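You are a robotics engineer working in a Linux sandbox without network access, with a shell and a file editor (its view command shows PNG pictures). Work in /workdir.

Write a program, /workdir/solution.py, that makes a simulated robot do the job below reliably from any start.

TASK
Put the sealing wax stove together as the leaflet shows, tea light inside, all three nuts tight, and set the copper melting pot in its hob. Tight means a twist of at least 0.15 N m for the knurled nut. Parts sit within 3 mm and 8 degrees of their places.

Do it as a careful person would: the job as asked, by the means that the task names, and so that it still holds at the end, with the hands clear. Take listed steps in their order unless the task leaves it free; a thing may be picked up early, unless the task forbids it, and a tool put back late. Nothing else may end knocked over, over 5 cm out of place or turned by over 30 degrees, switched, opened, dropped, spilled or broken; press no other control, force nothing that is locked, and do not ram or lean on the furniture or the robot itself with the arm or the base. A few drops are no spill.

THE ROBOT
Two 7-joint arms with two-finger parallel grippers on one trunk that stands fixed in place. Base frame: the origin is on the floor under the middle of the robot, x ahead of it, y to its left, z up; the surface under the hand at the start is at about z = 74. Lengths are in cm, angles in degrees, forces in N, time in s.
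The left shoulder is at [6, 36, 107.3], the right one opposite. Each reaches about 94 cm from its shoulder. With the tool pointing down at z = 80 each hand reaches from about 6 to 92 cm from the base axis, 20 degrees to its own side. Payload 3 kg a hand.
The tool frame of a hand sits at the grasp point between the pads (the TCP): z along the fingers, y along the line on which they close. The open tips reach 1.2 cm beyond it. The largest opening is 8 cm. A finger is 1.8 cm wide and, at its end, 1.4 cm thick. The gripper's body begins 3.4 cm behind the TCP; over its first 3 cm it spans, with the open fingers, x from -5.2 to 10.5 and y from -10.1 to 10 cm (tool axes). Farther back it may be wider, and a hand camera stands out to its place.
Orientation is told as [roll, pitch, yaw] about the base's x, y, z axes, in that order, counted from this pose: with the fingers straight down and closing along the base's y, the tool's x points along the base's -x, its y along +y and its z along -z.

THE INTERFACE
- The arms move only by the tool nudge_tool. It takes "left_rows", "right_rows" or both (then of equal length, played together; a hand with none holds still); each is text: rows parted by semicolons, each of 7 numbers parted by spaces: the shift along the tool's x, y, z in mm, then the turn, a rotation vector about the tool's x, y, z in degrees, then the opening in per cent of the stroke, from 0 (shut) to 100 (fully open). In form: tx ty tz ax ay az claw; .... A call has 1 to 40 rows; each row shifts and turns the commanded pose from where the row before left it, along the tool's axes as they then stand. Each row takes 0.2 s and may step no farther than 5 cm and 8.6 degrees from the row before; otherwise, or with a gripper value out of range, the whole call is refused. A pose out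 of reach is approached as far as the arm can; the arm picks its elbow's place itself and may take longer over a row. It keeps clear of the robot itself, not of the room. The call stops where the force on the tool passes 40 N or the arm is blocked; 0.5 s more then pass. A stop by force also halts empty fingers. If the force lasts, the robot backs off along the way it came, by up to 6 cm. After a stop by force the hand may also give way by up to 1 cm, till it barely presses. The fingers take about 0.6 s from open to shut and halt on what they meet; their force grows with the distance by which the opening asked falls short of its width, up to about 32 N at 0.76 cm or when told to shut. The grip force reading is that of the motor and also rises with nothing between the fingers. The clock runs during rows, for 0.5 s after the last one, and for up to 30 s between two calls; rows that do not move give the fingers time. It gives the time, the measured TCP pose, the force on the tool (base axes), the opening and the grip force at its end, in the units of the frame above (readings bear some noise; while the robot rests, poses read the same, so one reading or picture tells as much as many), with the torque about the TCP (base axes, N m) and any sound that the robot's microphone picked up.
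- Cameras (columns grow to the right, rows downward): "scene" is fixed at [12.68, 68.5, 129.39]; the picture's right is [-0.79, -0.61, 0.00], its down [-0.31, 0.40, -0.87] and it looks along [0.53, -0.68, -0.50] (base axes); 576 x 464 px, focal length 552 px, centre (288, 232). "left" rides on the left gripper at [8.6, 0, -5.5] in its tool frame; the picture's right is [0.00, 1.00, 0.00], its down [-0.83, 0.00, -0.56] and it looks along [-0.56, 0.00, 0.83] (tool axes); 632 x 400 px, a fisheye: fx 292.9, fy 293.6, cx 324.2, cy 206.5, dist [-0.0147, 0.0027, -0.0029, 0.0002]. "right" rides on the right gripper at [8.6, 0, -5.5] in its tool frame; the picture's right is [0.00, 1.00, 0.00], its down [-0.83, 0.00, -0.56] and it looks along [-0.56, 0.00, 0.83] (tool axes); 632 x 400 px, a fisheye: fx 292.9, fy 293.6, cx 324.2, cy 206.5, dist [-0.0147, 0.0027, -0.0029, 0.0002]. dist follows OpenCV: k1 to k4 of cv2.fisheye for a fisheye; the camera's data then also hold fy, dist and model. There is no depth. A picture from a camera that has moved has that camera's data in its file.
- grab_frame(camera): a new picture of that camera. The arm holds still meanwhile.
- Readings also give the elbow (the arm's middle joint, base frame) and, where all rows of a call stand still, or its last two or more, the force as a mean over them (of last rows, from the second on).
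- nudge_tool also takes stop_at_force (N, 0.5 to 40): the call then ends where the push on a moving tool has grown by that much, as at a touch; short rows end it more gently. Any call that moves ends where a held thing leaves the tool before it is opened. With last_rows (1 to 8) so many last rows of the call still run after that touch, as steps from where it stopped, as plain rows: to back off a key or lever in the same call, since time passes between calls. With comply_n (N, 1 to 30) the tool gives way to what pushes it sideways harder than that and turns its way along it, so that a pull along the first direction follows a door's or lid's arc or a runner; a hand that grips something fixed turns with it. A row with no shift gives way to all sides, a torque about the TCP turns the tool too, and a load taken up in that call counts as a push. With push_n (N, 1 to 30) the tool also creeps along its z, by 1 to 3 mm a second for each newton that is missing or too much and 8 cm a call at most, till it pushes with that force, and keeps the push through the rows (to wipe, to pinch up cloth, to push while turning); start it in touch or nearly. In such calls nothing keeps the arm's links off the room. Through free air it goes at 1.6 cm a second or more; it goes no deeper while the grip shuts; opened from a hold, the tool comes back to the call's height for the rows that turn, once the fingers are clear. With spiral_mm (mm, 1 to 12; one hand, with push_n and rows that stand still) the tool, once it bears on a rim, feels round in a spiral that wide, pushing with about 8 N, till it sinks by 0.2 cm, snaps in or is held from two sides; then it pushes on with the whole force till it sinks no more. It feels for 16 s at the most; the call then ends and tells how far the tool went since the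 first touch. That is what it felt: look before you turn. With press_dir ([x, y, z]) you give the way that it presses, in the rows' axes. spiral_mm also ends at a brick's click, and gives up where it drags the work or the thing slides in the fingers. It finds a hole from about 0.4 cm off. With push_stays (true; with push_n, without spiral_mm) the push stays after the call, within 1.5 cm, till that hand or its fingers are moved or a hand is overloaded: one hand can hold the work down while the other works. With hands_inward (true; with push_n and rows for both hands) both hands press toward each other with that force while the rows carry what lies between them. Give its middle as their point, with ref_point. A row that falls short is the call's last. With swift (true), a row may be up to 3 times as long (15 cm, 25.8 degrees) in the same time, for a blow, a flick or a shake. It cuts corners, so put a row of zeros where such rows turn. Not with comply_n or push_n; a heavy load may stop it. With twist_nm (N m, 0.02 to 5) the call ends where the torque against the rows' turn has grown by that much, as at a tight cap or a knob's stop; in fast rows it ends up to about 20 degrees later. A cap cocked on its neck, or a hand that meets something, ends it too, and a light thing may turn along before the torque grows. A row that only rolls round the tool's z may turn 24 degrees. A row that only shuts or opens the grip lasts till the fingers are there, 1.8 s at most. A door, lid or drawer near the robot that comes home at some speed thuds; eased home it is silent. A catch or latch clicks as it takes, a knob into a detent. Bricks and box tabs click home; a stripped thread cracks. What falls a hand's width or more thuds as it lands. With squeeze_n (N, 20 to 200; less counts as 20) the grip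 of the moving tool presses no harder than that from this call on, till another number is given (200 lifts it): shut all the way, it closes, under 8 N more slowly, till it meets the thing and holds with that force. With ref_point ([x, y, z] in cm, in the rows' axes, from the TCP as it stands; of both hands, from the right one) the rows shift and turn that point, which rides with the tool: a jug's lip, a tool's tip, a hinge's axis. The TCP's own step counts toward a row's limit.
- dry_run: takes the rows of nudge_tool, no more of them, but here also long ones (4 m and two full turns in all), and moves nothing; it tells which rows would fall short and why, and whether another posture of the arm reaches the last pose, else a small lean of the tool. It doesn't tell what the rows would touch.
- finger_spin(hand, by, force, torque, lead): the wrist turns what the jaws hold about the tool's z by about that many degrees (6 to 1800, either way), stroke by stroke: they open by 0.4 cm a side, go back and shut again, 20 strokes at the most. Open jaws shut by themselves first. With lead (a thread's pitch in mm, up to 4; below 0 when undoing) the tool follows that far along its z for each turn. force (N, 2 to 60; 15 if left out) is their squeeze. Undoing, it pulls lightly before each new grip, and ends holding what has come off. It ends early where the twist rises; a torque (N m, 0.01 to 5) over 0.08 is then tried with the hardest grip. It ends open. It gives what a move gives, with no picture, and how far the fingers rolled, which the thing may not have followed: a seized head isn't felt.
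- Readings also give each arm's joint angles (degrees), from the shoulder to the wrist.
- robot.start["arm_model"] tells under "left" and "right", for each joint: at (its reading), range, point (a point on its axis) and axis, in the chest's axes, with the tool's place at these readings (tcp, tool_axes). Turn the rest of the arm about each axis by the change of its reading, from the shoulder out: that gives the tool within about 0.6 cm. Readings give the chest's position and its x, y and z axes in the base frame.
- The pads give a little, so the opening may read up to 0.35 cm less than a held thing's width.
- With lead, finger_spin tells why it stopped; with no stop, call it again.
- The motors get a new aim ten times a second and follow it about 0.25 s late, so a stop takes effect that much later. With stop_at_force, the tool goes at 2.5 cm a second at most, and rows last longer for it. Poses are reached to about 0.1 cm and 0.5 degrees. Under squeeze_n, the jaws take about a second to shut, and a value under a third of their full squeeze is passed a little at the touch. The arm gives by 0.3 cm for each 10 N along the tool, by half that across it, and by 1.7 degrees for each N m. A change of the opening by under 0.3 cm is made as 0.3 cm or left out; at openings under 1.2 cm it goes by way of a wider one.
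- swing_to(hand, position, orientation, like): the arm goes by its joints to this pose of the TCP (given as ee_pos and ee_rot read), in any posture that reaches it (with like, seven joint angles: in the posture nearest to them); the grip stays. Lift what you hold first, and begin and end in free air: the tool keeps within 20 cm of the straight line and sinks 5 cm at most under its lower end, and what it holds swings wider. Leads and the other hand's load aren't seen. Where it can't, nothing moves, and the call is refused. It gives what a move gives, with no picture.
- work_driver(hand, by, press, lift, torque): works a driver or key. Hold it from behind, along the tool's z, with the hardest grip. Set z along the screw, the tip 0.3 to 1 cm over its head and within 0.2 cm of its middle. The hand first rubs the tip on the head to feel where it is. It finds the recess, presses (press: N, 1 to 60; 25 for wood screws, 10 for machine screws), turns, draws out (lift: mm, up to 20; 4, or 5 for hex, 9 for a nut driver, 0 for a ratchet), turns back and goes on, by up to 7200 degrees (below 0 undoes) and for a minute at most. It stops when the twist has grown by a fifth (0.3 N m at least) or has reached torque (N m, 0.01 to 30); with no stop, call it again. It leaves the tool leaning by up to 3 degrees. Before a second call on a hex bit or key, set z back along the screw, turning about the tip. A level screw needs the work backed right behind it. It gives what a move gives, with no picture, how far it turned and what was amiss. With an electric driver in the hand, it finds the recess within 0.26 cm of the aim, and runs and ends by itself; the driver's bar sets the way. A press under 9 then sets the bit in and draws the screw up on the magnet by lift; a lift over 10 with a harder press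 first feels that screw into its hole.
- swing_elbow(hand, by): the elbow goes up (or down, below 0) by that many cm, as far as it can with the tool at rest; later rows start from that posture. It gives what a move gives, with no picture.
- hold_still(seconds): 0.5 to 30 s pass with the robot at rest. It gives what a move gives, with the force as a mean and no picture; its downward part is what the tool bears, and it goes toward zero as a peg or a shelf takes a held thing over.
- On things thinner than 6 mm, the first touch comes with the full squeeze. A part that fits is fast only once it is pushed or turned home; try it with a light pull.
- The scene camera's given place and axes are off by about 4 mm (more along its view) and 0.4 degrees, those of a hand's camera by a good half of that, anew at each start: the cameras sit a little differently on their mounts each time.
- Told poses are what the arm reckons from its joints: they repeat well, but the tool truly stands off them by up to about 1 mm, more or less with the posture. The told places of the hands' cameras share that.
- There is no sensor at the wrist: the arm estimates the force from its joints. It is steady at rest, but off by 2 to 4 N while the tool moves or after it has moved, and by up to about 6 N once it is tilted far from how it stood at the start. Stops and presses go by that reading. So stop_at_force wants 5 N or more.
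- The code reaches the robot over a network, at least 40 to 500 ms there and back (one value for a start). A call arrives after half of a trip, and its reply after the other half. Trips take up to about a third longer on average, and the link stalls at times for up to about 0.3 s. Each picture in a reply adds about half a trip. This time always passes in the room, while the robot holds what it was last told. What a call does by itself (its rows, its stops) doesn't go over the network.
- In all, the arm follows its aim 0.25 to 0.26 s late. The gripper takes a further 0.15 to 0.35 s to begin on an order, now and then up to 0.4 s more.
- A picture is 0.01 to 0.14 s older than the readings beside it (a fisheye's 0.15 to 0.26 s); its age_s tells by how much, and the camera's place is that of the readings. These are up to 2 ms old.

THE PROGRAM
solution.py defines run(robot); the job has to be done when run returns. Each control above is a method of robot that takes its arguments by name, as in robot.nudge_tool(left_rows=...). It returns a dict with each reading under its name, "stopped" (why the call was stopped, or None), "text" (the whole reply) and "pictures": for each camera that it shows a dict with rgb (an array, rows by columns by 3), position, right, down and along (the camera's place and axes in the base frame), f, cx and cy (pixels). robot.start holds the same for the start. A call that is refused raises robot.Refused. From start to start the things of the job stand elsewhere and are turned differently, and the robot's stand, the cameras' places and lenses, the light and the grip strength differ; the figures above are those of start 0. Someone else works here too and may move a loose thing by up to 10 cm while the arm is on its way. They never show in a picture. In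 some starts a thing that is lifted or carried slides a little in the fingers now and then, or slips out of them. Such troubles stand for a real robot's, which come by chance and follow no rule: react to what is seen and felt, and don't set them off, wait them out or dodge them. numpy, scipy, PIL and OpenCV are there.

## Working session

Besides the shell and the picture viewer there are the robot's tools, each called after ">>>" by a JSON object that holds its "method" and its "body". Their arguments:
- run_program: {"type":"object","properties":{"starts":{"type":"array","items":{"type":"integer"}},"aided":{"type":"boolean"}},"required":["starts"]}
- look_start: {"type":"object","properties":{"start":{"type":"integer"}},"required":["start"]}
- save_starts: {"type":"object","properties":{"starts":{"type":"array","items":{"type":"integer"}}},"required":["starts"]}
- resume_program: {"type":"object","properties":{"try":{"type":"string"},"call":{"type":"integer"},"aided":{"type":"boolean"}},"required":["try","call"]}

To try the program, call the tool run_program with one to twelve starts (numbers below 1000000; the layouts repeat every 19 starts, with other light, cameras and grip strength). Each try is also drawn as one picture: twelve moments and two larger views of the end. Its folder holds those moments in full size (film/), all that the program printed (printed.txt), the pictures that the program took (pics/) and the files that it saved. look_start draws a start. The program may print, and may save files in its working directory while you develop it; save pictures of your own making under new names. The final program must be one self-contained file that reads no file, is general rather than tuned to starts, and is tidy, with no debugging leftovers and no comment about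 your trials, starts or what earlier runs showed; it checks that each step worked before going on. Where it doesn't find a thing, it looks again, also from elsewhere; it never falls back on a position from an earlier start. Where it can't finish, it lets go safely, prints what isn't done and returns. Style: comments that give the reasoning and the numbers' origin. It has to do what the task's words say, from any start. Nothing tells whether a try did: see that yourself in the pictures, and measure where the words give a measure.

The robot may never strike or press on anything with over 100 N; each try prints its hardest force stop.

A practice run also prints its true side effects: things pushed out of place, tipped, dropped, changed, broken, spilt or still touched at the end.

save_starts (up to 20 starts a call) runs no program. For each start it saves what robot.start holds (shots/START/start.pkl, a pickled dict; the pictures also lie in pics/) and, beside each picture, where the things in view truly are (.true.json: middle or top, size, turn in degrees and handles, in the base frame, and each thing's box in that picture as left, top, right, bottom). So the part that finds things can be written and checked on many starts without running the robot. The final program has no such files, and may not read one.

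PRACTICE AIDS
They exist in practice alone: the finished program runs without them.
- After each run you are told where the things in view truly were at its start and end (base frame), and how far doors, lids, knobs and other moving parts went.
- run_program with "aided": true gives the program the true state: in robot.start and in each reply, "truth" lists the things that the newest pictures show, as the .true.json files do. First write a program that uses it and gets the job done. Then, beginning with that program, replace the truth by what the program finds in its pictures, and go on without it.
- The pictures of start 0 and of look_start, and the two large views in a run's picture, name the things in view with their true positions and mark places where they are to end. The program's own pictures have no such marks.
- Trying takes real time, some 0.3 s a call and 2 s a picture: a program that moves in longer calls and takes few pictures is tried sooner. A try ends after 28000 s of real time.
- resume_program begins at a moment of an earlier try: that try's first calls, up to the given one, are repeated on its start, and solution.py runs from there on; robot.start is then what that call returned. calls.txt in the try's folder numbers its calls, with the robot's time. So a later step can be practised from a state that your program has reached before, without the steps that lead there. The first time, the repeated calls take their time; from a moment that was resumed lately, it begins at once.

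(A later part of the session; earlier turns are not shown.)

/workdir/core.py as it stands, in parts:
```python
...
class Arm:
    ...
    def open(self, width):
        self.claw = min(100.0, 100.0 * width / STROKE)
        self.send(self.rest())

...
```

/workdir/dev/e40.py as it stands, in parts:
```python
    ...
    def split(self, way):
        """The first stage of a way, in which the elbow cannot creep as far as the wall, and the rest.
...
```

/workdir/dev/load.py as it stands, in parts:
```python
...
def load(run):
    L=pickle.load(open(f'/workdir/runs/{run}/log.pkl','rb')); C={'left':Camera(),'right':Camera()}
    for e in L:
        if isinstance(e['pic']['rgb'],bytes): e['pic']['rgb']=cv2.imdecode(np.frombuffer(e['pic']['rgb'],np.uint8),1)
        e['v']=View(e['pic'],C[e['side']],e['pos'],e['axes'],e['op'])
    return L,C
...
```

```bash
cd /workdir && python - <<'E'
import pickle,glob,numpy as np
for f in sorted(glob.glob('runs/*/arms.pkl')):
    E=pickle.load(open(f,'rb')); out=[]
    for s in ('left','right'):
        J=np.array([e[3][s+'_joint angles'] for e in E]); 
        if not len(J): continue
        i=np.abs(J[:,4]).argmax(); k=J[:,5].argmin()
        if abs(J[i,4])>95 or J[k,5]<5: out.append('%s j5 %.0f j6 %.0f rot %s | min j6 %.0f (j5 %.0f) rot %s at %s'%(s[0],J[i,4],J[i,5],np.round(E[i][3][s+'_ee_rot']),J[k,5],J[k,4],np.round(E[k][3][s+'_ee_rot']),np.round(E[k][3][s+'_ee_pos'])))
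    for o in out: print(f.split('/')[1],o)
s=pickle.load(open(sorted(glob.glob('shots/*/start.pkl'))[0],'rb'))
print([j['range'] for j in s['arm_model']['right']['joints']] if 'joints' in s['arm_model']['right'] else s['arm_model']['right'])
E
for f in runs/0{17,18,26,31,33,39}*/trace.txt; do awk -v f=$(dirname $f | sed 's/runs.//') '/==/{step=$3;first=1} /feel (True|False)/&&first&&step!="base"{for(i=1;i<=NF;i++)if($i=="left"){v=$(i+1);break}; if(v>0.5)print step,v; else print step,"ok"; first=0}' $f; done | sort | uniq -c | awk '{printf "%s %s x%s; ",$2,$3,$1}'; grep -n "STOP" runs/039_start82/trace.txt | awk '$2>270 && $2<290' | cut -c1-60
```

```text
017_start19 r j5 56 j6 47 rot [  0. -62.  90.] | min j6 -24 (j5 -22) rot [  0. -24.   1.] at [ 54. -32.  77.]
017_start23 l j5 98 j6 32 rot [  0. -63. -81.] | min j6 26 (j5 -11) rot [0. 0. 0.] at [60. 26. 79.]
017_start23 r j5 143 j6 23 rot [ -0. -62.  50.] | min j6 -26 (j5 12) rot [ -0. -24.   2.] at [ 53. -36.  76.]
017_start25 l j5 134 j6 36 rot [  0. -62. -50.] | min j6 24 (j5 -12) rot [  0.  -0. -15.] at [52.  5. 78.]
017_start25 r j5 119 j6 37 rot [ -0. -62.  70.] | min j6 20 (j5 -2) rot [ 0.  0. 15.] at [ 55. -18.  76.]
017_start31 r j5 111 j6 40 rot [ -1. -62.  70.] | min j6 -15 (j5 -3) rot [ -0. -24.  -0.] at [ 59. -24.  76.]
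017_start34 r j5 69 j6 34 rot [ -2. -46.  72.] | min j6 -20 (j5 -32) rot [  0. -24.   1.] at [ 54. -20.  77.]
018_start38 r j5 39 j6 38 rot [ -0. -62.  90.] | min j6 -24 (j5 -9) rot [  0. -24.   1.] at [ 54. -32.  77.]
018_start39 l j5 -19 j6 53 rot [ -0.   0. 165.] | min j6 -24 (j5 4) rot [  1. -62. -61.] at [63.  4. 85.]
018_start39 r j5 119 j6 29 rot [ -0. -62.  60.] | min j6 23 (j5 15) rot [ 0. -6. 15.] at [ 66. -19.  77.]
018_start42 l j5 -26 j6 54 rot [ -0.   0. 180.] | min j6 -5 (j5 14) rot [  0. -62. -80.] at [59. -2. 85.]
018_start42 r j5 155 j6 39 rot [ -0. -63.  40.] | min j6 -26 (j5 -10) rot [ -0. -24.  -0.] at [ 53. -36.  76.]
018_start44 l j5 52 j6 53 rot [   0.  -62. -100.] | min j6 -33 (j5 18) rot [  0. -62. -50.] at [62. 13. 86.]
018_start44 r j5 98 j6 32 rot [ -0. -62.  80.] | min j6 21 (j5 14) rot [-0.  0. 15.] at [ 55. -17.  76.]
018_start46 l j5 37 j6 50 rot [   0.  -62. -110.] | min j6 -14 (j5 18) rot [  0. -62. -70.] at [60.  4. 85.]
018_start46 r j5 104 j6 53 rot [ -0. -62.  80.] | min j6 20 (j5 4) rot [ 0.  0. 15.] at [ 56. -24.  77.]
018_start48 l j5 -25 j6 52 rot [   0.   -0. -145.] | min j6 -18 (j5 -13) rot [  0. -62. -70.] at [61. -9. 85.]
018_start48 r j5 105 j6 54 rot [ -0. -62.  70.] | min j6 18 (j5 13) rot [-0. -0.  0.] at [ 57. -39.  76.]
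018_start50 l j5 -37 j6 51 rot [  0.   0. 157.] | min j6 -18 (j5 -3) rot [  1. -62. -61.] at [66.  5. 85.]
018_start50 r j5 66 j6 -8 rot [  0. -62.  70.] | min j6 -17 (j5 -44) rot [  0. -24.  -1.] at [ 59. -24.  76.]
018_start53 l j5 60 j6 42 rot [  -0.  -62. -100.] | min j6 -30 (j5 8) rot [  0. -62. -60.] at [60. -3. 85.]
018_start53 r j5 113 j6 55 rot [ -0. -62.  70.] | min j6 -20 (j5 -47) rot [  0. -24.  -1.] at [ 54. -20.  77.]
018_start56 l j5 158 j6 36 rot [  0. -63. -50.] | min j6 18 (j5 -6) rot [  0.   0. -15.] at [51. 18. 78.]
018_start56 r j5 116 j6 42 rot [  0. -63.  60.] | min j6 19 (j5 16) rot [-0.  0.  0.] at [ 56. -34.  76.]
019_start13 r j5 -43 j6 36 rot [ -0.  48. 135.] | min j6 -4 (j5 -30) rot [ -0. -24. -30.] at [ 57. -24.  77.]
019_start2 r j5 -75 j6 37 rot [  0.  48. 137.] | min j6 -8 (j5 38) rot [  0. -24.  14.] at [ 66. -26.  77.]
019_start6 r j5 -158 j6 15 rot [   0.   48. -150.] | min j6 0 (j5 0) rot [ -0. -24.  30.] at [67. -7. 77.]
019_start7 r j5 -144 j6 28 rot [  0.  48. 165.] | min j6 -15 (j5 16) rot [  0. -24.   0.] at [ 61. -30.  77.]
020_start13 r j5 -36 j6 85 rot [-0. 48. 75.] | min j6 -17 (j5 -2) rot [  0. -24.  -0.] at [ 59. -29.  77.]
020_start2 l j5 -102 j6 60 rot [  -0.   75. -166.] | min j6 35 (j5 -9) rot [  0.   0. -30.] at [70. 25. 77.]
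020_start6 r j5 -133 j6 53 rot [ -1.  73. 180.] | min j6 5 (j5 18) rot [  0. -24.  30.] at [67. -7. 82.]
020_start7 r j5 57 j6 67 rot [ -0.  48. -90.] | min j6 2 (j5 -6) rot [ -0. -25. -15.] at [ 62. -13.  78.]
021_start2 r j5 -87 j6 47 rot [  0.  48. 138.] | min j6 -6 (j5 -13) rot [ -0. -25.  18.] at [ 67. -17.  76.]
021_start7 l j5 -100 j6 69 rot [   0.   75. -160.] | min j6 22 (j5 -18) rot [  6.  -6. -45.] at [70. 25. 77.]
021_start7 r j5 -155 j6 13 rot [   0.   48. -154.] | min j6 -4 (j5 6) rot [ -0. -25.  29.] at [ 68. -13.  76.]
026_start58 l j5 -26 j6 53 rot [  0. -16. -65.] | min j6 -24 (j5 10) rot [  0. -63. -60.] at [63.  5. 86.]
026_start58 r j5 120 j6 30 rot [  0. -63.  60.] | min j6 23 (j5 15) rot [ 0. -6. 15.] at [ 66. -20.  77.]
026_start63 l j5 150 j6 41 rot [  0. -63. -40.] | min j6 23 (j5 60) rot [  0. -62. -80.] at [62. 13. 85.]
031_start50 l j5 -34 j6 51 rot [  0.   0. 158.] | min j6 -5 (j5 14) rot [  0. -62. -70.] at [66.  5. 85.]
031_start50 r j5 -134 j6 19 rot [  1.  40. 179.] | min j6 -15 (j5 -25) rot [  0. -24.  -5.] at [ 59. -24.  76.]
033_start74 r j5 105 j6 54 rot [ -0. -62.  70.] | min j6 13 (j5 10) rot [-0. -6. 45.] at [ 57. -35.  77.]
038_start79 r j5 102 j6 54 rot [ -0. -62.  70.] | min j6 28 (j5 26) rot [-0.  0. -0.] at [ 64. -31.  76.]
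039_start77 r j5 104 j6 37 rot [ -0. -62.  70.] | min j6 24 (j5 18) rot [ 0. -6. 15.] at [ 66. -19.  77.]
039_start83 l j5 57 j6 3 rot [  0. -62. -70.] | min j6 2 (j5 56) rot [  0. -62. -70.] at [65.  9. 85.]
039_start84 l j5 52 j6 6 rot [ -1. -62. -79.] | min j6 5 (j5 51) rot [  0. -62. -80.] at [60.  4. 85.]
039_start84 r j5 102 j6 49 rot [ -0. -63.  80.] | min j6 20 (j5 -2) rot [ 0.  0. 15.] at [ 56. -24.  77.]
039_start86 l j5 -26 j6 52 rot [   0.    0. -145.] | min j6 -5 (j5 -1) rot [  1. -62. -80.] at [61. -9. 86.]
039_start86 r j5 107 j6 59 rot [ -0. -62.  70.] | min j6 19 (j5 14) rot [-0. -6.  0.] at [ 65. -42.  77.]
039_start87 r j5 112 j6 50 rot [ -0. -62.  70.] | min j6 26 (j5 12) rot [-0.  0. 15.] at [ 62. -29.  77.]
039_start88 r j5 -165 j6 -33 rot [ -1.  16. 178.] | min j6 -33 (j5 -164) rot [ -1.  14. 178.] at [ 60. -25.  85.]
{'at': [19.9, -6.15, 5.37, 129.99, 0.71, 56.14, 24.85], 'range': [[-164.0, 164.0], [-99.0, 99.0], [-164.0, 164.0], [6.0, 174.0], [-164.0, 164.0], [-33.0, 179.0], [-209.0, 119.0]], 'point': [[6.0, -36.0, 0.0], [6.0, -36.0, 0.0], [2.82, -37.15, 31.42], [10.24, -33.65, 32.3], [43.3, -18.22, 17.75], [43.3, -18.22, 17.75], [51.28, -14.52, 7.05]], 'axis': [[0.0, 0.0, 1.0], [-0.3404, 0.9403, 0.0], [-0.1007, -0.0364, 0.9943], [-0.4264, 0.9045, -0.01], [0.7534, 0.349, -0.5573], [-0.4201, 0.9075, 0.0003], [-0.0002, 0.0003, -1.0]], 'slides': [False, False, False, False, False, False, False], 'tcp': [51.28, -14.52, -2.95], 'tool_axes': [[-1.0, 0.0002, 0.0002], [0.0002, 1.0, 0.0003], [-0.0002, 0.0003, -1.0]]}
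hob 0.60 x1; hob 0.62 x1; hob 0.63 x1; hob 0.64 x1; hob 0.67 x2; hob 0.70 x1; hob 0.72 x1; hob 0.73 x1; hob 0.75 x1; hob 1.63 x1; hob 1.70 x1; hob 1.71 x1; hob 1.73 x1; hob 1.74 x1; hob 1.78 x1; hob ok x24; melting 0.68 x1; melting 0.69 x1; melting 0.73 x1; melting 0.76 x1; melting ok x27; nut 0.56 x1; nut 0.61 x1; nut 0.63 x2; nut 0.64 x1; nut 0.66 x1; nut 0.67 x2; nut 0.68 x2; nut 0.69 x3; nut 0.71 x1; nut 0.72 x2; nut 0.74 x3; nut 0.75 x1; nut 0.77 x1; nut 0.78 x1; nut ok x87; pillar 5.13 x1; pillar 5.15 x1; pillar 5.20 x3; pillar 5.22 x4; pillar 5.23 x1; pillar 5.24 x3; pillar 5.26 x3; pillar 5.27 x4; pillar 5.37 x1; pillar 6.38 x1; pillar 6.47 x1; pillar ok x97; tea 0.51 x1; tea 0.54 x1; tea 0.55 x2; tea 0.57 x1; tea 1.08 x1; tea 6.67 x1; tea ok x35; 62: 275.7   #161 STOP row 10 (left hand): fo 
65: 278.4   #163 STOP row 4 (left hand): for 
68: 283.7   #168 STOP row 11 (left hand): fo 
71: 286.4   #170 STOP row 4 (left hand): for 
```

```bash
cd /workdir && wc -l src/*.py && cat build.sh && cat src/a_head.py src/c_arm.py
```

```text
   78 src/a_head.py
  441 src/b_vision.py
  195 src/c_arm.py
  112 src/d_plan.py
  660 src/e_job.py
 1486 total
#!/bin/sh
cd /workdir; cat src/a_head.py src/b_vision.py src/c_arm.py src/d_plan.py src/e_job.py > core.py
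if [ "$1" = final ]; then cp core.py solution.py; else cat core.py dev/hook.py > solution.py; fi
python -m py_compile solution.py; wc -l core.py
"""Builds the sealing wax stove: base, tea light, three pillars, hob plate, three nuts, pot.

Every part is a set of coaxial or parallel drums. The hand cameras find the parts by their
colour and then fit the drums' outlines to the edges in the pictures, which gives places to
about half a millimetre. The same fit watches a part while it is held and checks it once it
is seated. Lengths are in cm, angles in degrees, forces in N, all in the robot's base frame.
"""
from collections import namedtuple
from contextlib import suppress

import cv2
import numpy as np
from scipy.ndimage import gaussian_filter1d, maximum_filter
from scipy.spatial.transform import Rotation

UP = np.array([0.0, 0.0, 1.0])
TABLE = 74.0                # given with the task
BOARD = TABLE + 0.9         # top of the pine work board


class Mishap(Exception):
    """A step did not come off; it may be tried again after a new look."""


class GiveUp(Exception):
    """A step has failed too often."""


# ---------------------------------------------------------------- geometry

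def unit(v):
    return v / np.maximum(np.linalg.norm(v, axis=-1, keepdims=True), 1e-9)


def heading(angle):
    """Level unit vector(s) at this angle from the base's x."""
    a = np.radians(angle)
    return np.stack([np.cos(a), np.sin(a), np.zeros_like(a)], -1)


def bearing(v):
    return np.degrees(np.arctan2(v[1], v[0]))


def span(a, b):
    """Distance in plan view."""
    return np.hypot(a[..., 0] - b[..., 0], a[..., 1] - b[..., 1])


def at_height(p, z):
    return np.array([p[0], p[1], z], float)


def nearest(angle, wanted, period=360):
    """The angle, give or take whole periods, that lies nearest to the wanted one."""
    return angle + period * np.round((wanted - angle) / period)


def rotation(vector):
    """Matrix of a rotation vector in radians."""
    return Rotation.from_rotvec(vector).as_matrix()


def about_z(angle):
    return rotation(np.radians(angle) * UP)


FINGERS_DOWN = np.diag([-1.0, 1.0, -1.0])


def tool_axes(rpy):
    """Columns are the tool's axes, for roll, pitch and yaw as the robot tells them."""
    return Rotation.from_euler("xyz", rpy, degrees=True).as_matrix() @ FINGERS_DOWN


def tool_angles(axes):
    return Rotation.from_matrix(axes @ FINGERS_DOWN).as_euler("xyz", degrees=True)


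# ---------------------------------------------------------------- the arms

STROKE = 8.0                # largest opening
TRAVEL = 88.0               # TCP height at which the fingertips clear the stove by 3
ELBOW_LIMIT = -41.0         # the wall on the right may stand as near as y = -55, and the elbow bulges by 11


class Arm:
    """One arm. All moves start from the measured pose, so a stop needs no bookkeeping."""

    def __init__(self, robot, side, readings):
        self.robot, self.side, self.readings = robot, side, readings
        self.sign = 1 if side == "left" else -1
        self.shoulder = np.array([6.0, 36.0 * self.sign, 107.3])
        self.home = np.array([56.0, 36.0 * self.sign, 102.0])
        self.claw = 100.0
        self.camera = Camera()

    def reading(self, name):
        return np.array(self.readings[f"{self.side}_{name}"], float)

    @property
    def pos(self):
        return self.reading("ee_pos")

    @property
    def rpy(self):
        return self.unwound(self.pos, self.reading("ee_rot"))

    @property
    def axes(self):
        return tool_axes(self.reading("ee_rot"))

    @property
    def opening(self):
        return float(self.reading("opening"))

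    @property
    def elbow_room(self):
        return max(3.0, self.reading("elbow")[1] - ELBOW_LIMIT)

    def mid_yaw(self, p):
        """Middle of the last joint's range, which runs from -209 to 119 from the arm's plane."""
        return bearing(p - self.shoulder) - 45 * self.sign

    def unwound(self, p, rpy):
        return np.array([rpy[0], rpy[1], nearest(rpy[2], self.mid_yaw(p))])

    def slack(self, p, rpy):
        """By how much the pose lies within reach.

        In the arm's model the last joint's axis passes 8.8 beside the wrist, 20.7 behind the
        TCP, and the stretched arm holds the wrist 71.9 from the shoulder.
        """
        if abs(self.unwound(p, rpy)[2] - self.mid_yaw(p)) > 145:
            return -1.0
        z = tool_axes(rpy)[:, 2]
        d = p - 20.7 * z - self.shoulder
        return 71.9 - np.hypot(d @ z, np.linalg.norm(d - (d @ z) * z) - 8.8)

    def call(self, control, **arguments):
        """Runs one of the robot's controls; tells whether it was stopped."""
        try:
            reply = control(**arguments)
        except self.robot.Refused as refusal:
            raise Mishap(f"the robot refused a move: {refusal}") from refusal
        self.readings.update(reply)
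        if "left the tool" in (reply["stopped"] or ""):
            raise Mishap("the part slipped out of the fingers")
        return bool(reply["stopped"])

    def send(self, rows, **options):
        """Plays rows of shift (cm), turn and opening; tells whether the call was stopped."""
        for first in range(0, len(rows), 40):
            text = "; ".join(
                " ".join(f"{v:.3f}" for v in (*(10 * np.array(row[:3])), *row[3:]))
                for row in rows[first:first + 40])
            if self.call(self.robot.nudge_tool, **{f"{self.side}_rows": text}, **options):
                return True
        return False

    def rest(self, rows=1):
        return [[0, 0, 0, 0, 0, 0, self.claw]] * rows

    def rows_along(self, waypoints, step):
        """Rows for straight legs that start and end gently."""
        rows, p, rpy = [], self.pos, self.rpy
        for goal, goal_rpy in waypoints:
            goal_rpy = self.unwound(goal, goal_rpy)
            size = max(np.linalg.norm(goal - p) / step, np.linalg.norm(goal_rpy - rpy) / 8.0)
            shares = np.ones(int(np.ceil(size)) + 1) if size > 1 else np.ones(1)
            shares[[0, -1]] = 0.5
            start, start_rpy = p, rpy
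            for share in np.cumsum(shares) / shares.sum():
                q, q_rpy = start + share * (goal - start), start_rpy + share * (goal_rpy - start_rpy)
                axes = tool_axes(rpy)
                turn = Rotation.from_matrix(axes.T @ tool_axes(q_rpy)).as_rotvec(degrees=True)
                rows.append([*(axes.T @ (q - p)), *turn, self.claw])
                p, rpy = q, q_rpy
        return rows

    def follow(self, way, step):
        """Plays the legs of a way, and stops to right the elbow before it can creep as far as the wall.

        At worst it creeps by 0.6 of the hand's shift, 0.35 a degree of lean and 0.15 a degree of yaw.
        """
        def play(legs):
            if self.send(self.rows_along(legs, step) + self.rest()):
                raise Mishap("the hand met something on its way")

        legs, p, rpy, free = [], self.pos, self.rpy, self.elbow_room
        for goal, goal_rpy in way:
            goal_rpy = self.unwound(goal, goal_rpy)
            creep = 0.6 * max(0.0, p[1] - goal[1]) + np.abs(goal_rpy - rpy) @ (0.35, 0.35, 0.15)
            while creep > free + 1:
                p, rpy = p + (goal - p) * free / creep, rpy + (goal_rpy - rpy) * free / creep
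                play(legs + [(p, rpy)])
                self.raise_elbow()
                legs, creep, free = [], creep - free, self.elbow_room
            legs.append((goal, goal_rpy))
            p, rpy, free = goal, goal_rpy, max(0.0, free - creep)
        play(legs)

    def move(self, p, rpy=None, via=(), step=4.0, exact=False):
        """Goes through free air. An exact move takes out what the servos leave over."""
        rpy = self.rpy if rpy is None else rpy
        for _ in range(3):
            self.follow([*via, (p, rpy)], step)
            via, miss = (), np.linalg.norm(self.pos - p)
            if miss < (0.035 if exact else 0.4):
                return
        if miss > 0.4:
            raise Mishap("the hand did not get to its place")

    def raise_elbow(self):
        """The elbow creeps sideways as the hand turns. Upright, it is clear of wall and other arm."""
        outward = self.sign * unit(np.cross(UP, self.pos - 20.7 * self.axes[:, 2] - self.shoulder))
        if not -8 < (self.reading("elbow") - self.shoulder) @ outward < 3:
            self.call(self.robot.swing_elbow, hand=self.side, by=25)

    def drawn_in(self, p):
        """The nearest place over all things that the upright hand reaches with ease."""
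        q = self.shoulder + (p - self.shoulder) * min(1.0, 74.0 / span(p, self.shoulder))
        return at_height(q, max(p[2], TRAVEL + 3))

    def travel(self, p, rpy, height=TRAVEL, exact=False):
        """Goes up, across and down."""
        if self.pos[2] > TRAVEL - 2 and self.claw > 0:
            self.raise_elbow()
        start, goal = (at_height(q, max(q[2], height)) for q in (self.pos, p))
        via = [(start, self.rpy)] * bool(self.pos[2] < height - 0.5)
        way = zip(np.linspace(start, goal, 12), np.linspace(self.rpy, self.unwound(p, rpy), 12))
        if min(self.slack(*pose) for pose in list(way)[1:-1]) < 0.2:
            # A leaning hand would swing its wrist out of reach, so it turns upright and nearer in.
            via += [(self.drawn_in(start), self.rpy * UP), (self.drawn_in(goal), rpy * UP)]
        via += [(goal, rpy)] * bool(p[2] < height - 0.5)
        self.move(p, rpy, via, exact=exact)

    def feel(self, p, rpy=None, step=0.5, force=6.0):
        """Goes slowly toward p; tells whether it met something first."""
        rpy = self.rpy if rpy is None else rpy
        return self.send(self.rows_along([(p, rpy)], step), stop_at_force=force)

    def roll(self, angle, row=23.0, **options):
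        """Turns the hand about its fingers' axis, clockwise from above."""
        count = int(abs(angle) / row) + 1
        return self.send([[0, 0, 0, 0, 0, angle / count, self.claw]] * count, **options)

    def open(self, width):
        self.claw = min(100.0, 100.0 * width / STROKE)
        self.send(self.rest())

    def shut(self, squeeze=200):
        self.claw = 0.0
        self.send(self.rest(), squeeze_n=squeeze)

    def look(self):
        picture = self.robot.grab_frame(camera=self.side)["pictures"][self.side]
        return View(picture, self.camera, self.pos, self.axes, self.opening)

    def viewpoint(self, target, yaw, distance, angle=30.0):
        """A pose whose camera sees the target from this far, so many degrees off the fingers' way.

        The hand leans no more than its reach asks for.
        """
        ray = np.array([-np.sin(np.radians(angle)), 0.0, np.cos(np.radians(angle))])
        for pitch in (0, -8, -16, -24):
            rpy = np.array([0.0, pitch, yaw])
            p = target - tool_axes(rpy) @ (LENS + distance * ray)
            p[2] = max(p[2], TRAVEL)
            if self.slack(p, rpy) > 1.0:
                return p, rpy
        return None
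```

```bash
cd /workdir && cat src/d_plan.py
```

```text
# ---------------------------------------------------------------- keeping the hand clear

# The hand behind its fingers, as boxes in the tool frame: the span given with the task, cut
# down to what the other hand's camera shows of it.
HAND = [np.array(box) for box in (
    ((-2.1, -10.1, -5.0), (2.1, 10.1, -3.4)),       # the body's lower edge
    ((-3.2, -10.4, -11.0), (3.2, 10.4, -5.0)),      # the body
    ((-5.2, -2.0, -8.0), (-3.2, 2.0, -4.7)),        # a block on its far side
    ((3.2, -1.0, -9.0), (6.5, 1.0, -5.7)),          # the camera's stalk
    ((6.5, -2.2, -8.0), (10.7, 2.2, -3.8)),         # the camera
    ((-5.5, -5.5, -25.0), (5.5, 5.5, -11.0)))]      # the wrist


def skin(boxes, spacing):
    """Points spread over the boxes' faces."""
    points = []
    for low, high in boxes:
        lines = [np.linspace(a, b, int((b - a) / spacing) + 2) for a, b in zip(low, high)]
        grid = np.stack(np.meshgrid(*lines), -1).reshape(-1, 3)
        points.append(grid[((grid == low) | (grid == high)).any(1)])
    return np.vstack(points)


HAND_SKIN = np.vstack([skin(HAND[:-1], 1.0), skin(HAND[-1:], 2.5)])


def hand_points(tcp, rpy, opening):
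    return tcp + np.vstack([skin(finger_boxes(opening), 0.6), HAND_SKIN]) @ tool_axes(rpy).T


def gap_to(points, columns):
    """The least distance of the points from the columns. What clears them may come straight down."""
    columns = np.array(columns)
    points = points[points[:, 2] < columns[:, 2].max() + 2, None]
    if not len(points):
        return 2.0
    return min(2.0, np.maximum(span(points, columns) - columns[:, 3], points[..., 2] - columns[:, 2]).min())


def upright_pitch(held):
    """The pitch with which the hand puts a held part down, and how far the part then leans.

    It goes on its foot if it can, else on its side, else as it lay; so one that lies upside down
    is stood up in two goes. Beyond the limits the camera or the hand's body would touch the board
    first. A pillar is held higher up, but only a squat part drops into place from 23 degrees off.
    """
    low, high, play = (-42, 75, 0) if held.kind == "pillar" else (-25, 48, 23)
    wanted = np.degrees(np.arctan2(held.axes[0, 2], -held.axes[2, 2]))
    aims = wanted - np.sign(wanted) * np.array([0, 90, 180])
    pitches = np.clip(aims, low, high)
    pitch = pitches[np.argmin(np.maximum(np.abs(aims - pitches), play))]
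    return pitch, abs(wanted - pitch)


def righted(held):
    """Tool axes, near yaw 0, in which a held part stands as upright as it can."""
    pitch, lean = upright_pitch(held)
    if lean:
        return tool_axes((0, pitch, 0))
    return Rotation.align_vectors([UP], [FINGERS_DOWN @ held.axes[:, 2]])[0].as_matrix() @ FINGERS_DOWN


def tool_for(held, pos, yaw):
    """The tool's pose that stands a held part on pos."""
    axes = about_z(yaw) @ righted(held)
    return pos - held.carried(np.zeros(3), axes).foot, tool_angles(axes)


# How each kind is taken: the point between the pads (in the part's frame) and how far beyond
# the TCP it lies, the opening before and the reading after the grip, the squeeze, and the
# pitches with which it can go straight on to the stove.
Grip = namedtuple("Grip", "point depth opening width squeeze pitches")
GRIPS = {
    # By the top of a stud, jaws along the radius, so that the pads' length bears its weight.
    "base": Grip((4.6, 0, 6.9), 0.6, 2.8, 0.56, 200, ()),
    # High and gently, for the thin cup. The lean takes the hand's body past the two far studs.
    "tea light": Grip((0, 0, 1.25), 0.85, 5.8, 3.68, 20, (-6,)),
    "pillar": Grip((0, 0, 3.5), 0.3, 3.6, 1.3, 200, (0, -8, -16)),
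    # One finger in the middle hole, the other on the rim between two stud holes.
    "plate": Grip(3.66 * heading(60.0) + 0.2 * UP, 0.3, 5.85, 4.35, 200, (0,)),
    "nut": Grip((0, 0, 0.9), 0.55, 4.4, 2.38, 200, (0, -8, -16)),
    # High, so that the fingertips end half a centimetre over the plate.
    "pot": Grip((0, 0, 2.0), 0.5, 6.2, 4.1, 200, (0, -8)),
}
ANY_PITCH = (0, -8, 8, -16, 16, -24, 24, 32, 40, 48)    # beyond -24 the camera would touch down

Grasp = namedtuple("Grasp", "tcp rpy")


def grasp_poses(part, pitches):
    """The gripped point with each orientation in which the jaws would close squarely on it."""
    grip = GRIPS[part.kind]
    if part.kind in ("base", "plate"):
        for third in (0, 120, 240):
            point = part.point(about_z(third) @ grip.point)
            for turn in (90, -90) + (70, 110, -70, -110) * (part.kind == "base"):
                for pitch in pitches:
                    yield point, np.array([0, pitch, bearing(point - part.pos) + turn])
        return
    level = not 8 < part.tilt < 172
    for yaw in np.arange(0, 360, 15) if level else bearing(part.axes[:, 2]) + np.array([0, 180]):
        for pitch in pitches:
            yield part.point(grip.point) if part.tilt < 135 else part.middle, np.array([0, pitch, yaw])


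def hand_gaps(points, tcp, yaws):
    """For each yaw, how far the points keep from an upright hand with its TCP here."""
    local = np.einsum("ni,kij->knj", points - tcp, np.array([tool_axes((0, 0, yaw)) for yaw in yaws]))
    boxes = HAND + finger_boxes(GRIPS["nut"].opening)
    return np.min([np.maximum(low - local, local - high).max(-1).min(-1) for low, high in boxes], 0)
```

```bash
cd /workdir && sed -n 1,330p src/e_job.py
```

```text
# ---------------------------------------------------------------- the job

# Over the base's underside: where a part's underside meets its stud or hole, and where it rests.
# A nut rests 0.6 over the plate, which is six turns of its M6 thread.
ENTRY = {"tea light": DECK, "pillar": STUD_TIP, "plate": STUD_TIP, "nut": STUD_TIP, "pot": HOB}
REST = {"tea light": RECESS, "pillar": DECK, "plate": HOB - 0.4, "nut": HOB + 0.6, "pot": HOB - 0.8}
# A part that stops this short of its rest has entered, and settles once it is let go.
SHORT = {"tea light": 0.27, "pillar": 0.33, "plate": 0.3, "nut": 0.31, "pot": 0.35}
COUNT = {"tea light": 1, "pillar": 3, "plate": 1, "nut": 3, "pot": 1}
PITCH = 0.1
TIGHT = 0.18                # N m; a fifth over what the task asks, for the reading's noise
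CARRY = BOARD + STUD_TIP + 1.3      # height of a carried part's underside; it may slide by 0.9
AROUND_NUT = 3.8            # opening with which the fingers turn freely round a nut
LEVEL = np.zeros(3)

Hold = namedtuple("Hold", "worker low high helper press rpy")


class Job:
    def __init__(self, robot):
        self.robot, self.readings = robot, dict(robot.start)
        self.arms = [Arm(robot, side, self.readings) for side in ("left", "right")]
        self.board = self.base = self.site = None
        self.loose = []         # the parts that lie about
        self.mounted = {}       # (kind, stud) -> the part's place in the base's frame
        self.unsure = None      # (kind, stud) of a part that may have got there but was not yet seen
        self.held = None        # the part in the hand, in the tool frame
        self.holder = None

    # ------------------------------------------------------------ what is where

    def stove(self, more=None, without=None):
        """The base with all that is fixed on it, as one part."""
        places = {key: place for key, place in self.mounted.items() if key != without}
        if more:
            places[more] = self.base.local(self.seat(*more).pos)
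        drums, holes = list(DRUMS["base"]), []
        for (kind, _), (x, y, z) in places.items():
            if kind != "tea light":         # it has play in its recess
                drums += [d._replace(x=x, y=y, z0=d.z0 + z, z1=d.z1 + z) for d in DRUMS[kind]]
            if kind == "plate":
                holes.append(HOLES[kind][0]._replace(z=HOB))
        return Part("base", self.base.pos, self.base.axes, drums, holes)

    def stoves(self):
        """The ways the stove may look now."""
        return [self.stove()] + ([self.stove(self.unsure)] if self.unsure and not self.held else [])

    def seat(self, kind, stud):
        """The part as it would rest on the stove."""
        local = UP * REST[kind] + (STUDS[stud] if COUNT[kind] == 3 else 0)
        # Against the dark base a tea light shows its cup's lip rather than the edge of its wax.
        drums = [Drum("wax", 1.9, 0, 1.6)] if kind == "tea light" else None
        return Part(kind, self.base.point(local), self.base.axes, drums)

    def obstacles(self, but=None):
        parts = [p for p in self.loose if p is not but] + [self.stove()] * (but is not self.base)
        return self.board.fittings() + [column for part in parts for column in part.columns()]

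    def use(self, arm):
        """Takes the other arm out of the way."""
        for other in self.arms:
            if other is not arm and np.linalg.norm(other.pos - other.home) > 1:
                other.travel(other.home, LEVEL)
        return arm

    def best_arm(self, place):
        return self.use(min(self.arms, key=lambda arm: span(place, arm.shoulder)))

    def views_of(self, arm, target, ways):
        """Pictures of the target, from each (yaw, distance, angle) that the arm can reach."""
        views = []
        for yaw, distance, angle in ways:
            pose = arm.viewpoint(target, yaw, distance, angle)
            if pose is not None:
                arm.travel(*pose)
                views.append(arm.look())
        if len(views) < 2:
            raise Mishap("no good view of the part is within reach")
        return views

    def both_sides(self, arm, target, distance, angle, around=0):
        """Two pictures of the target, 80 degrees apart."""
        ahead = bearing(target - arm.shoulder) + around
        turns = (-40, 40) if arm.rpy[2] < ahead else (40, -40)
        return self.views_of(arm, target, [(ahead + turn, distance, angle) for turn in turns])

    def overview(self, aside):
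        """Four pictures that show every place on the board at least twice; aside shifts and turns them."""
        left, right = self.arms
        views = []
        for arm, y in ((left, 30.0), (right, -14.0), (right, -36.0), (left, 8.0)):
            if arm is not self.holder:
                arm.claw = 100.0
            arm.travel(np.array([56.0 + 3 * aside, y + 4 * aside, 102.0]), 15 * aside * UP)
            views.append(arm.look())
            if arm is self.holder:
                views[-1].cover.append(self.held.carried(arm.pos, arm.axes))
        return views

    def survey(self, aside=0):
        """Finds the board, the stove and every loose part anew."""
        views = self.overview(aside)
        self.board = Board(views)
        self.find_stove(views)
        if not all(arm.camera.error.any() for arm in self.arms):
            self.calibrate()
            self.board = Board(views)
        for view in views:
            view.cover.append(self.stove())
        self.loose = []
        accounted = [kind for kind, _ in self.mounted] + ([self.held.kind] if self.held else [])
        for kinds in (("plate",), ("tea light",), ("pot",), ("nut", "pillar")):
            missing = {k: COUNT[k] - accounted.count(k) for k in kinds}
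            if not any(missing.values()):
                continue
            places = patches(views, kinds[-1], self.board.centre, 24, 50)
            places = places[self.board.near(places) & (span(places, self.base.pos) > 6)][:10]
            found = [max((recognise(views, k, p) for k in kinds), key=lambda q: q.support) for p in places]
            for part in sorted(found, key=lambda q: -q.support * q.fills(views)):
                apart = all(span(part.middle, q.middle) > 0.8 * (part.radius + q.radius) for q in self.loose)
                likely = part.support > 0.5 and self.board.near(part.middle) and TABLE < part.middle[2] < BOARD + 3
                if missing[part.kind] and apart and likely:
                    missing[part.kind] -= 1
                    self.loose.append(part)

    def find_stove(self, views):
        found = []
        if not self.mounted:
            found = [recognise(views, "base", p) for p in patches(views, "base", self.board.centre, 20, 40)[:3]]
        else:
            for stove in self.stoves():
                for place in patches(views, "hob" if stove.holes else "base", self.board.centre, 20, 40)[:3]:
                    guess = stove.placed(at_height(place, BOARD), np.eye(3))
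                    yaw = nearest(with_yaw(guess, views).yaw, self.base.yaw, 120)
                    for axes in (self.base.axes, about_z(yaw)):
                        found.append(fit(guess.placed(guess.pos, axes), views, FLAT, (12, 9, 6, 4, 3, 2, 2)))
        if not found or max(part.support for part in found) < 0.4:
            raise Mishap("the stove's base is not to be seen")
        best = max(found, key=lambda part: part.support)
        self.base = Part("base", at_height(best.pos, BOARD), about_z(best.yaw))

    def calibrate(self):
        """Learns how each camera sits on its hand, from views all round the base."""
        for arm in self.arms:
            ahead = bearing(self.base.pos - arm.shoulder)
            ways = [(ahead + turn * arm.sign, distance, angle) for turn, distance, angle in
                    ((85, 19, 25), (50, 24, 45), (0, 17, 30), (-50, 22, 45), (-95, 21, 18), (-165, 19, 25))]
            views = self.views_of(self.use(arm), self.base.pos + 3 * UP, ways)
            base = fit(self.base, views, FLAT + (0, 0, 0, 0.03, 0.03, 0), (10, 8, 6, 4, 3, 2, 2), calibrate=True)
            if base.support < 0.6:
                arm.camera.error = np.zeros(6)
                raise Mishap("the base was not where it had been seen")
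            self.base = Part("base", base.pos, base.axes)

    def examine(self, arm, part):
        """Looks closely at a loose part, from two sides, and brings its pose up to date."""
        views = self.both_sides(arm, part.middle, 18, 30)
        reach = part.radius + 2
        found = [recognise(views, part.kind, p) for p in patches(views, part.kind, part.middle, reach, reach)[:2]]
        found = [p for p in found if p.support > 0.6 and span(p.middle, part.middle) < 2.5]
        if not found:
            raise Mishap(f"the {part.kind} is no longer where it was seen")
        best = max(found, key=lambda p: p.support)
        part.pos, part.axes = best.pos, best.axes

    def inspect(self, arm, around=0):
        """Looks at the stove from two sides and brings its pose up to date."""
        views = self.both_sides(arm, self.base.pos + 5 * UP, 19, 22, around)
        self.locate(views, (12, 8, 5, 3, 2, 2))
        return views

    def locate(self, views, reaches):
        """The hand's told height is off by up to 0.1, which a single view would take for a shift."""
        doubt = np.array([1.0, 1.0, 0.1, 1e-4, 1e-4, 0.1])
        fits = [fit(s.placed(at_height(s.pos, BOARD), about_z(s.yaw)), views, doubt, reaches) for s in self.stoves()]
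        stove = max(fits, key=lambda s: s.support)
        if stove.support < 0.4:
            raise Mishap("the stove is no longer where it was seen")
        self.base = Part("base", at_height(stove.pos, BOARD), stove.axes)

    def confirm(self, arm, key, seat, play):
        """Whether a part is seen in its seat on the stove, at first or from a second pair of viewpoints."""
        local = self.base.local(seat.pos)
        for around in (0, -45 * arm.sign):
            views = self.inspect(arm, around)
            for view in views:
                view.cover = [self.stove(without=key)]
            guess = seat.placed(self.base.point(local), self.base.axes)
            part = fit(guess, views, np.array([0.5, 0.5, 0.5, 0.03, 0.03, 0.1]), (7, 5, 4, 3, 2, 2))
            if part.support > 0.5 and span(part.pos, guess.pos) < 0.33 and abs(part.pos[2] - guess.pos[2]) < play:
                return True
        return False

    # ------------------------------------------------------------ taking and putting down

    def room(self, arm, tcp, rpy, opening, obstacles):
        """The hand's least distance from things in this pose; below 0 if it cannot be there."""
        if min(arm.slack(tcp, rpy), arm.slack(at_height(tcp, TRAVEL + 1), rpy)) < 0.7:
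            return -1.0
        points = hand_points(tcp, rpy, opening)
        body = points[-len(HAND_SKIN):]
        if (body[:, 2] - self.board.floor(body)).min() < 0.5:
            return -1.0
        return gap_to(points, obstacles)

    def choose_grasp(self, arm, part, pitches):
        """The roomiest, most upright grasp, or None."""
        grip, obstacles, options = GRIPS[part.kind], self.obstacles(but=part), []
        ends = [part]
        if part.kind == "pillar" and part.tilt > 45:        # either end may become the top
            ends.append(part.placed(part.point(UP * part.height), part.axes @ np.diag([1, -1, -1])))
        for end in ends:
            for point, rpy in grasp_poses(end, pitches):
                axes = tool_axes(rpy)
                later, lean = upright_pitch(end.within(point, axes))
                tips = hand_points(point - grip.depth * axes[:, 2], rpy, grip.opening)[:-len(HAND_SKIN)]
                back = max(0.0, 0.12 - (tips[:, 2] - self.board.floor(tips)).min()) / -axes[2, 2]
                tcp = point - (grip.depth + back) * axes[:, 2]
                room = self.room(arm, tcp, rpy, grip.opening, obstacles)
                if room > 0.25 and back < 1.45 - grip.depth:
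                    twist = abs(nearest(rpy[2] - bearing(tcp - arm.shoulder), 0))
                    cost = (abs(later) + 3 * lean) / 16 + abs(rpy[1]) / 48 + twist / 180 + 2 * back - 2 * min(room, 1.2)
                    options.append((cost + 0.5 * (arm.slack(tcp, rpy) < 2), Grasp(tcp, rpy), end))
        if not options:
            return None
        _, grasp, end = min(options, key=lambda option: option[0])
        part.pos, part.axes = end.pos, end.axes
        return grasp

    def pick(self, arm, part, grasp):
        grip = GRIPS[part.kind]
        arm.claw = 100 * grip.opening / STROKE
        # Fast to where the tips still clear a pillar that may have been put in the way, then by feel.
        arm.travel(at_height(grasp.tcp, max(grasp.tcp[2] + 3, 82.0)), grasp.rpy, exact=True)
        seen = fit(part.close_up(), [arm.look()], np.array([0.3, 0.3, 0.1, 0.01, 0.01, 0.03]), (6, 4, 3, 2))
        if seen.support < 0.4 or span(seen.middle, part.middle) > 0.4:
            raise Mishap(f"the {part.kind} has been moved")
        if arm.feel(grasp.tcp, grasp.rpy, force=7) and arm.pos[2] > grasp.tcp[2] + 0.25:
            raise Mishap(f"the fingers met something on their way down to the {part.kind}")
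        held = part.within(arm.pos, arm.axes)
        arm.shut(grip.squeeze)
        if abs(arm.opening - grip.width) > 0.3:
            raise Mishap(f"the fingers did not close on the {part.kind}")
        points = [held.point(about_z(third) @ grip.point) for third in (0, 120, 240)]
        held.pos[1] -= min(points, key=np.linalg.norm)[1]        # the jaws centre what they grip
        self.held, self.holder = held, arm
        if part is not self.base:
            self.loose.remove(part)
        arm.move(arm.pos + 1.0 * UP, step=0.5)

    def still_held(self):
        """Whether the jaws stand at the width of what they took."""
        if self.held and abs(self.holder.opening - GRIPS[self.held.kind].width) > 0.3:
            self.held = self.holder = None
        return self.held is not None

    def watch(self, arm, in_touch=False):
        """Checks that the part is still held and takes up any way that it has slid; gives the picture.

        It slides by its weight, so only downward; a pillar may also swing between the pads. In
        touch with the stove it mirrors the dark parts there, and may show too little of its outline.
        """
        view = arm.look()
        view.cover = [self.stove()] * (self.held.kind != "base")
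        part = self.held.carried(view.tcp, view.axes)
        doubt = np.array([0.04, 0.04, 0.15, 0.005, 0.06 if part.kind == "pillar" else 0.005, 0.03])
        shape = part.close_up()
        seen = max((fit(shape.placed(part.pos - drop * UP, part.axes), [view], doubt, (4, 3, 2, 2), view.axes)
                    for drop in np.arange(-0.4, 1.3, 0.2)), key=lambda p: p.support)
        plain = seen.support > 0.42
        if not self.still_held() or not (plain or in_touch):
            raise Mishap(f"the {part.kind} is not in the fingers as it should be")
        swung = not in_touch and seen.axes[:, 2] @ part.axes[:, 2] < np.cos(np.radians(4.5))
        if plain and (swung or seen.pos[2] < part.pos[2] - 0.2):
            part = part.placed(seen.pos, seen.axes if swung else part.axes)
            self.held = part.within(view.tcp, view.axes)
        view.cover = [part]
        return view

    def carry(self, arm, pos, yaw):
        """Takes the held part there, no higher than the things beside its way ask for."""
        tcp, rpy = tool_for(self.held, pos, yaw)
        columns = np.array(self.obstacles(but=self.base if self.held.kind == "base" else None))
        near = (span(np.linspace(arm.pos, tcp, 20)[:, None], columns) - columns[:, 3]).min(0) < 13
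        bottom = max([BOARD + 1, *columns[near, 2]]) + 1.8
        arm.travel(tcp, rpy, height=max(bottom + tcp[2] - pos[2], arm.pos[2], tcp[2]), exact=True)

    def release(self, arm, play=0.6):
        """Opens by so much a side and draws the hand straight up."""
        arm.open(arm.opening + 2 * play)
        self.held = self.holder = None
        arm.move(arm.pos + 2.5 * UP, step=0.8)

    def stand(self, arm, spots):
        """Stands the held part on the first of these spots that leaves the hand room."""
        obstacles = self.obstacles(but=self.base if self.held.kind == "base" else None)
        opening = GRIPS[self.held.kind].opening

        def roomy(spot, yaw):
            poses = [tool_for(self.held, spot, yaw)]
            if upright_pitch(self.held)[1] > 45:        # it has to be taken again, leaning toward its top
                again = np.array([0, -24, yaw + 180 * (self.held.axes[0, 2] < 0)])
                poses += [(spot + 1.6 * UP - aside * heading(again[2]), again) for aside in (0.0, 2.0)]
            return all(self.room(arm, *pose, opening, obstacles) > 0.6 for pose in poses)

        yaws = arm.rpy[2] + np.array(sorted(range(-180, 180, 15), key=abs))
        spot, yaw = next(((s, y) for s in spots for y in yaws if roomy(s, y)), (None, None))
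        if spot is None:
            raise Mishap(f"there is no free place for the {self.held.kind}")
        self.carry(arm, spot + 2.0 * UP, yaw)
        with suppress(Mishap):          # however it sits in the fingers, it has to go down, by feel
            self.watch(arm)
            arm.move(*tool_for(self.held, spot + 1.0 * UP, yaw), step=1.0)
        if not self.still_held():
            raise Mishap("the part is no longer in the fingers")
        arm.feel(*tool_for(self.held, spot - 0.3 * UP, yaw), step=0.2)
        part = self.held.carried(arm.pos, arm.axes)
        part = part.placed(part.pos + (spot[2] - part.foot[2]) * UP, part.axes if part.tilt > 45 else about_z(part.yaw))
        self.release(arm)
        if part.kind == "base":
            self.base = part
        else:
            self.loose.append(part)

    def free_spots(self, arm, part):
        """Places on the board where the part is easy to take again, the nearest first."""
        if part.kind == "plate":
            return [self.board.point(*RACK) + RACK_HEIGHT * UP]
```

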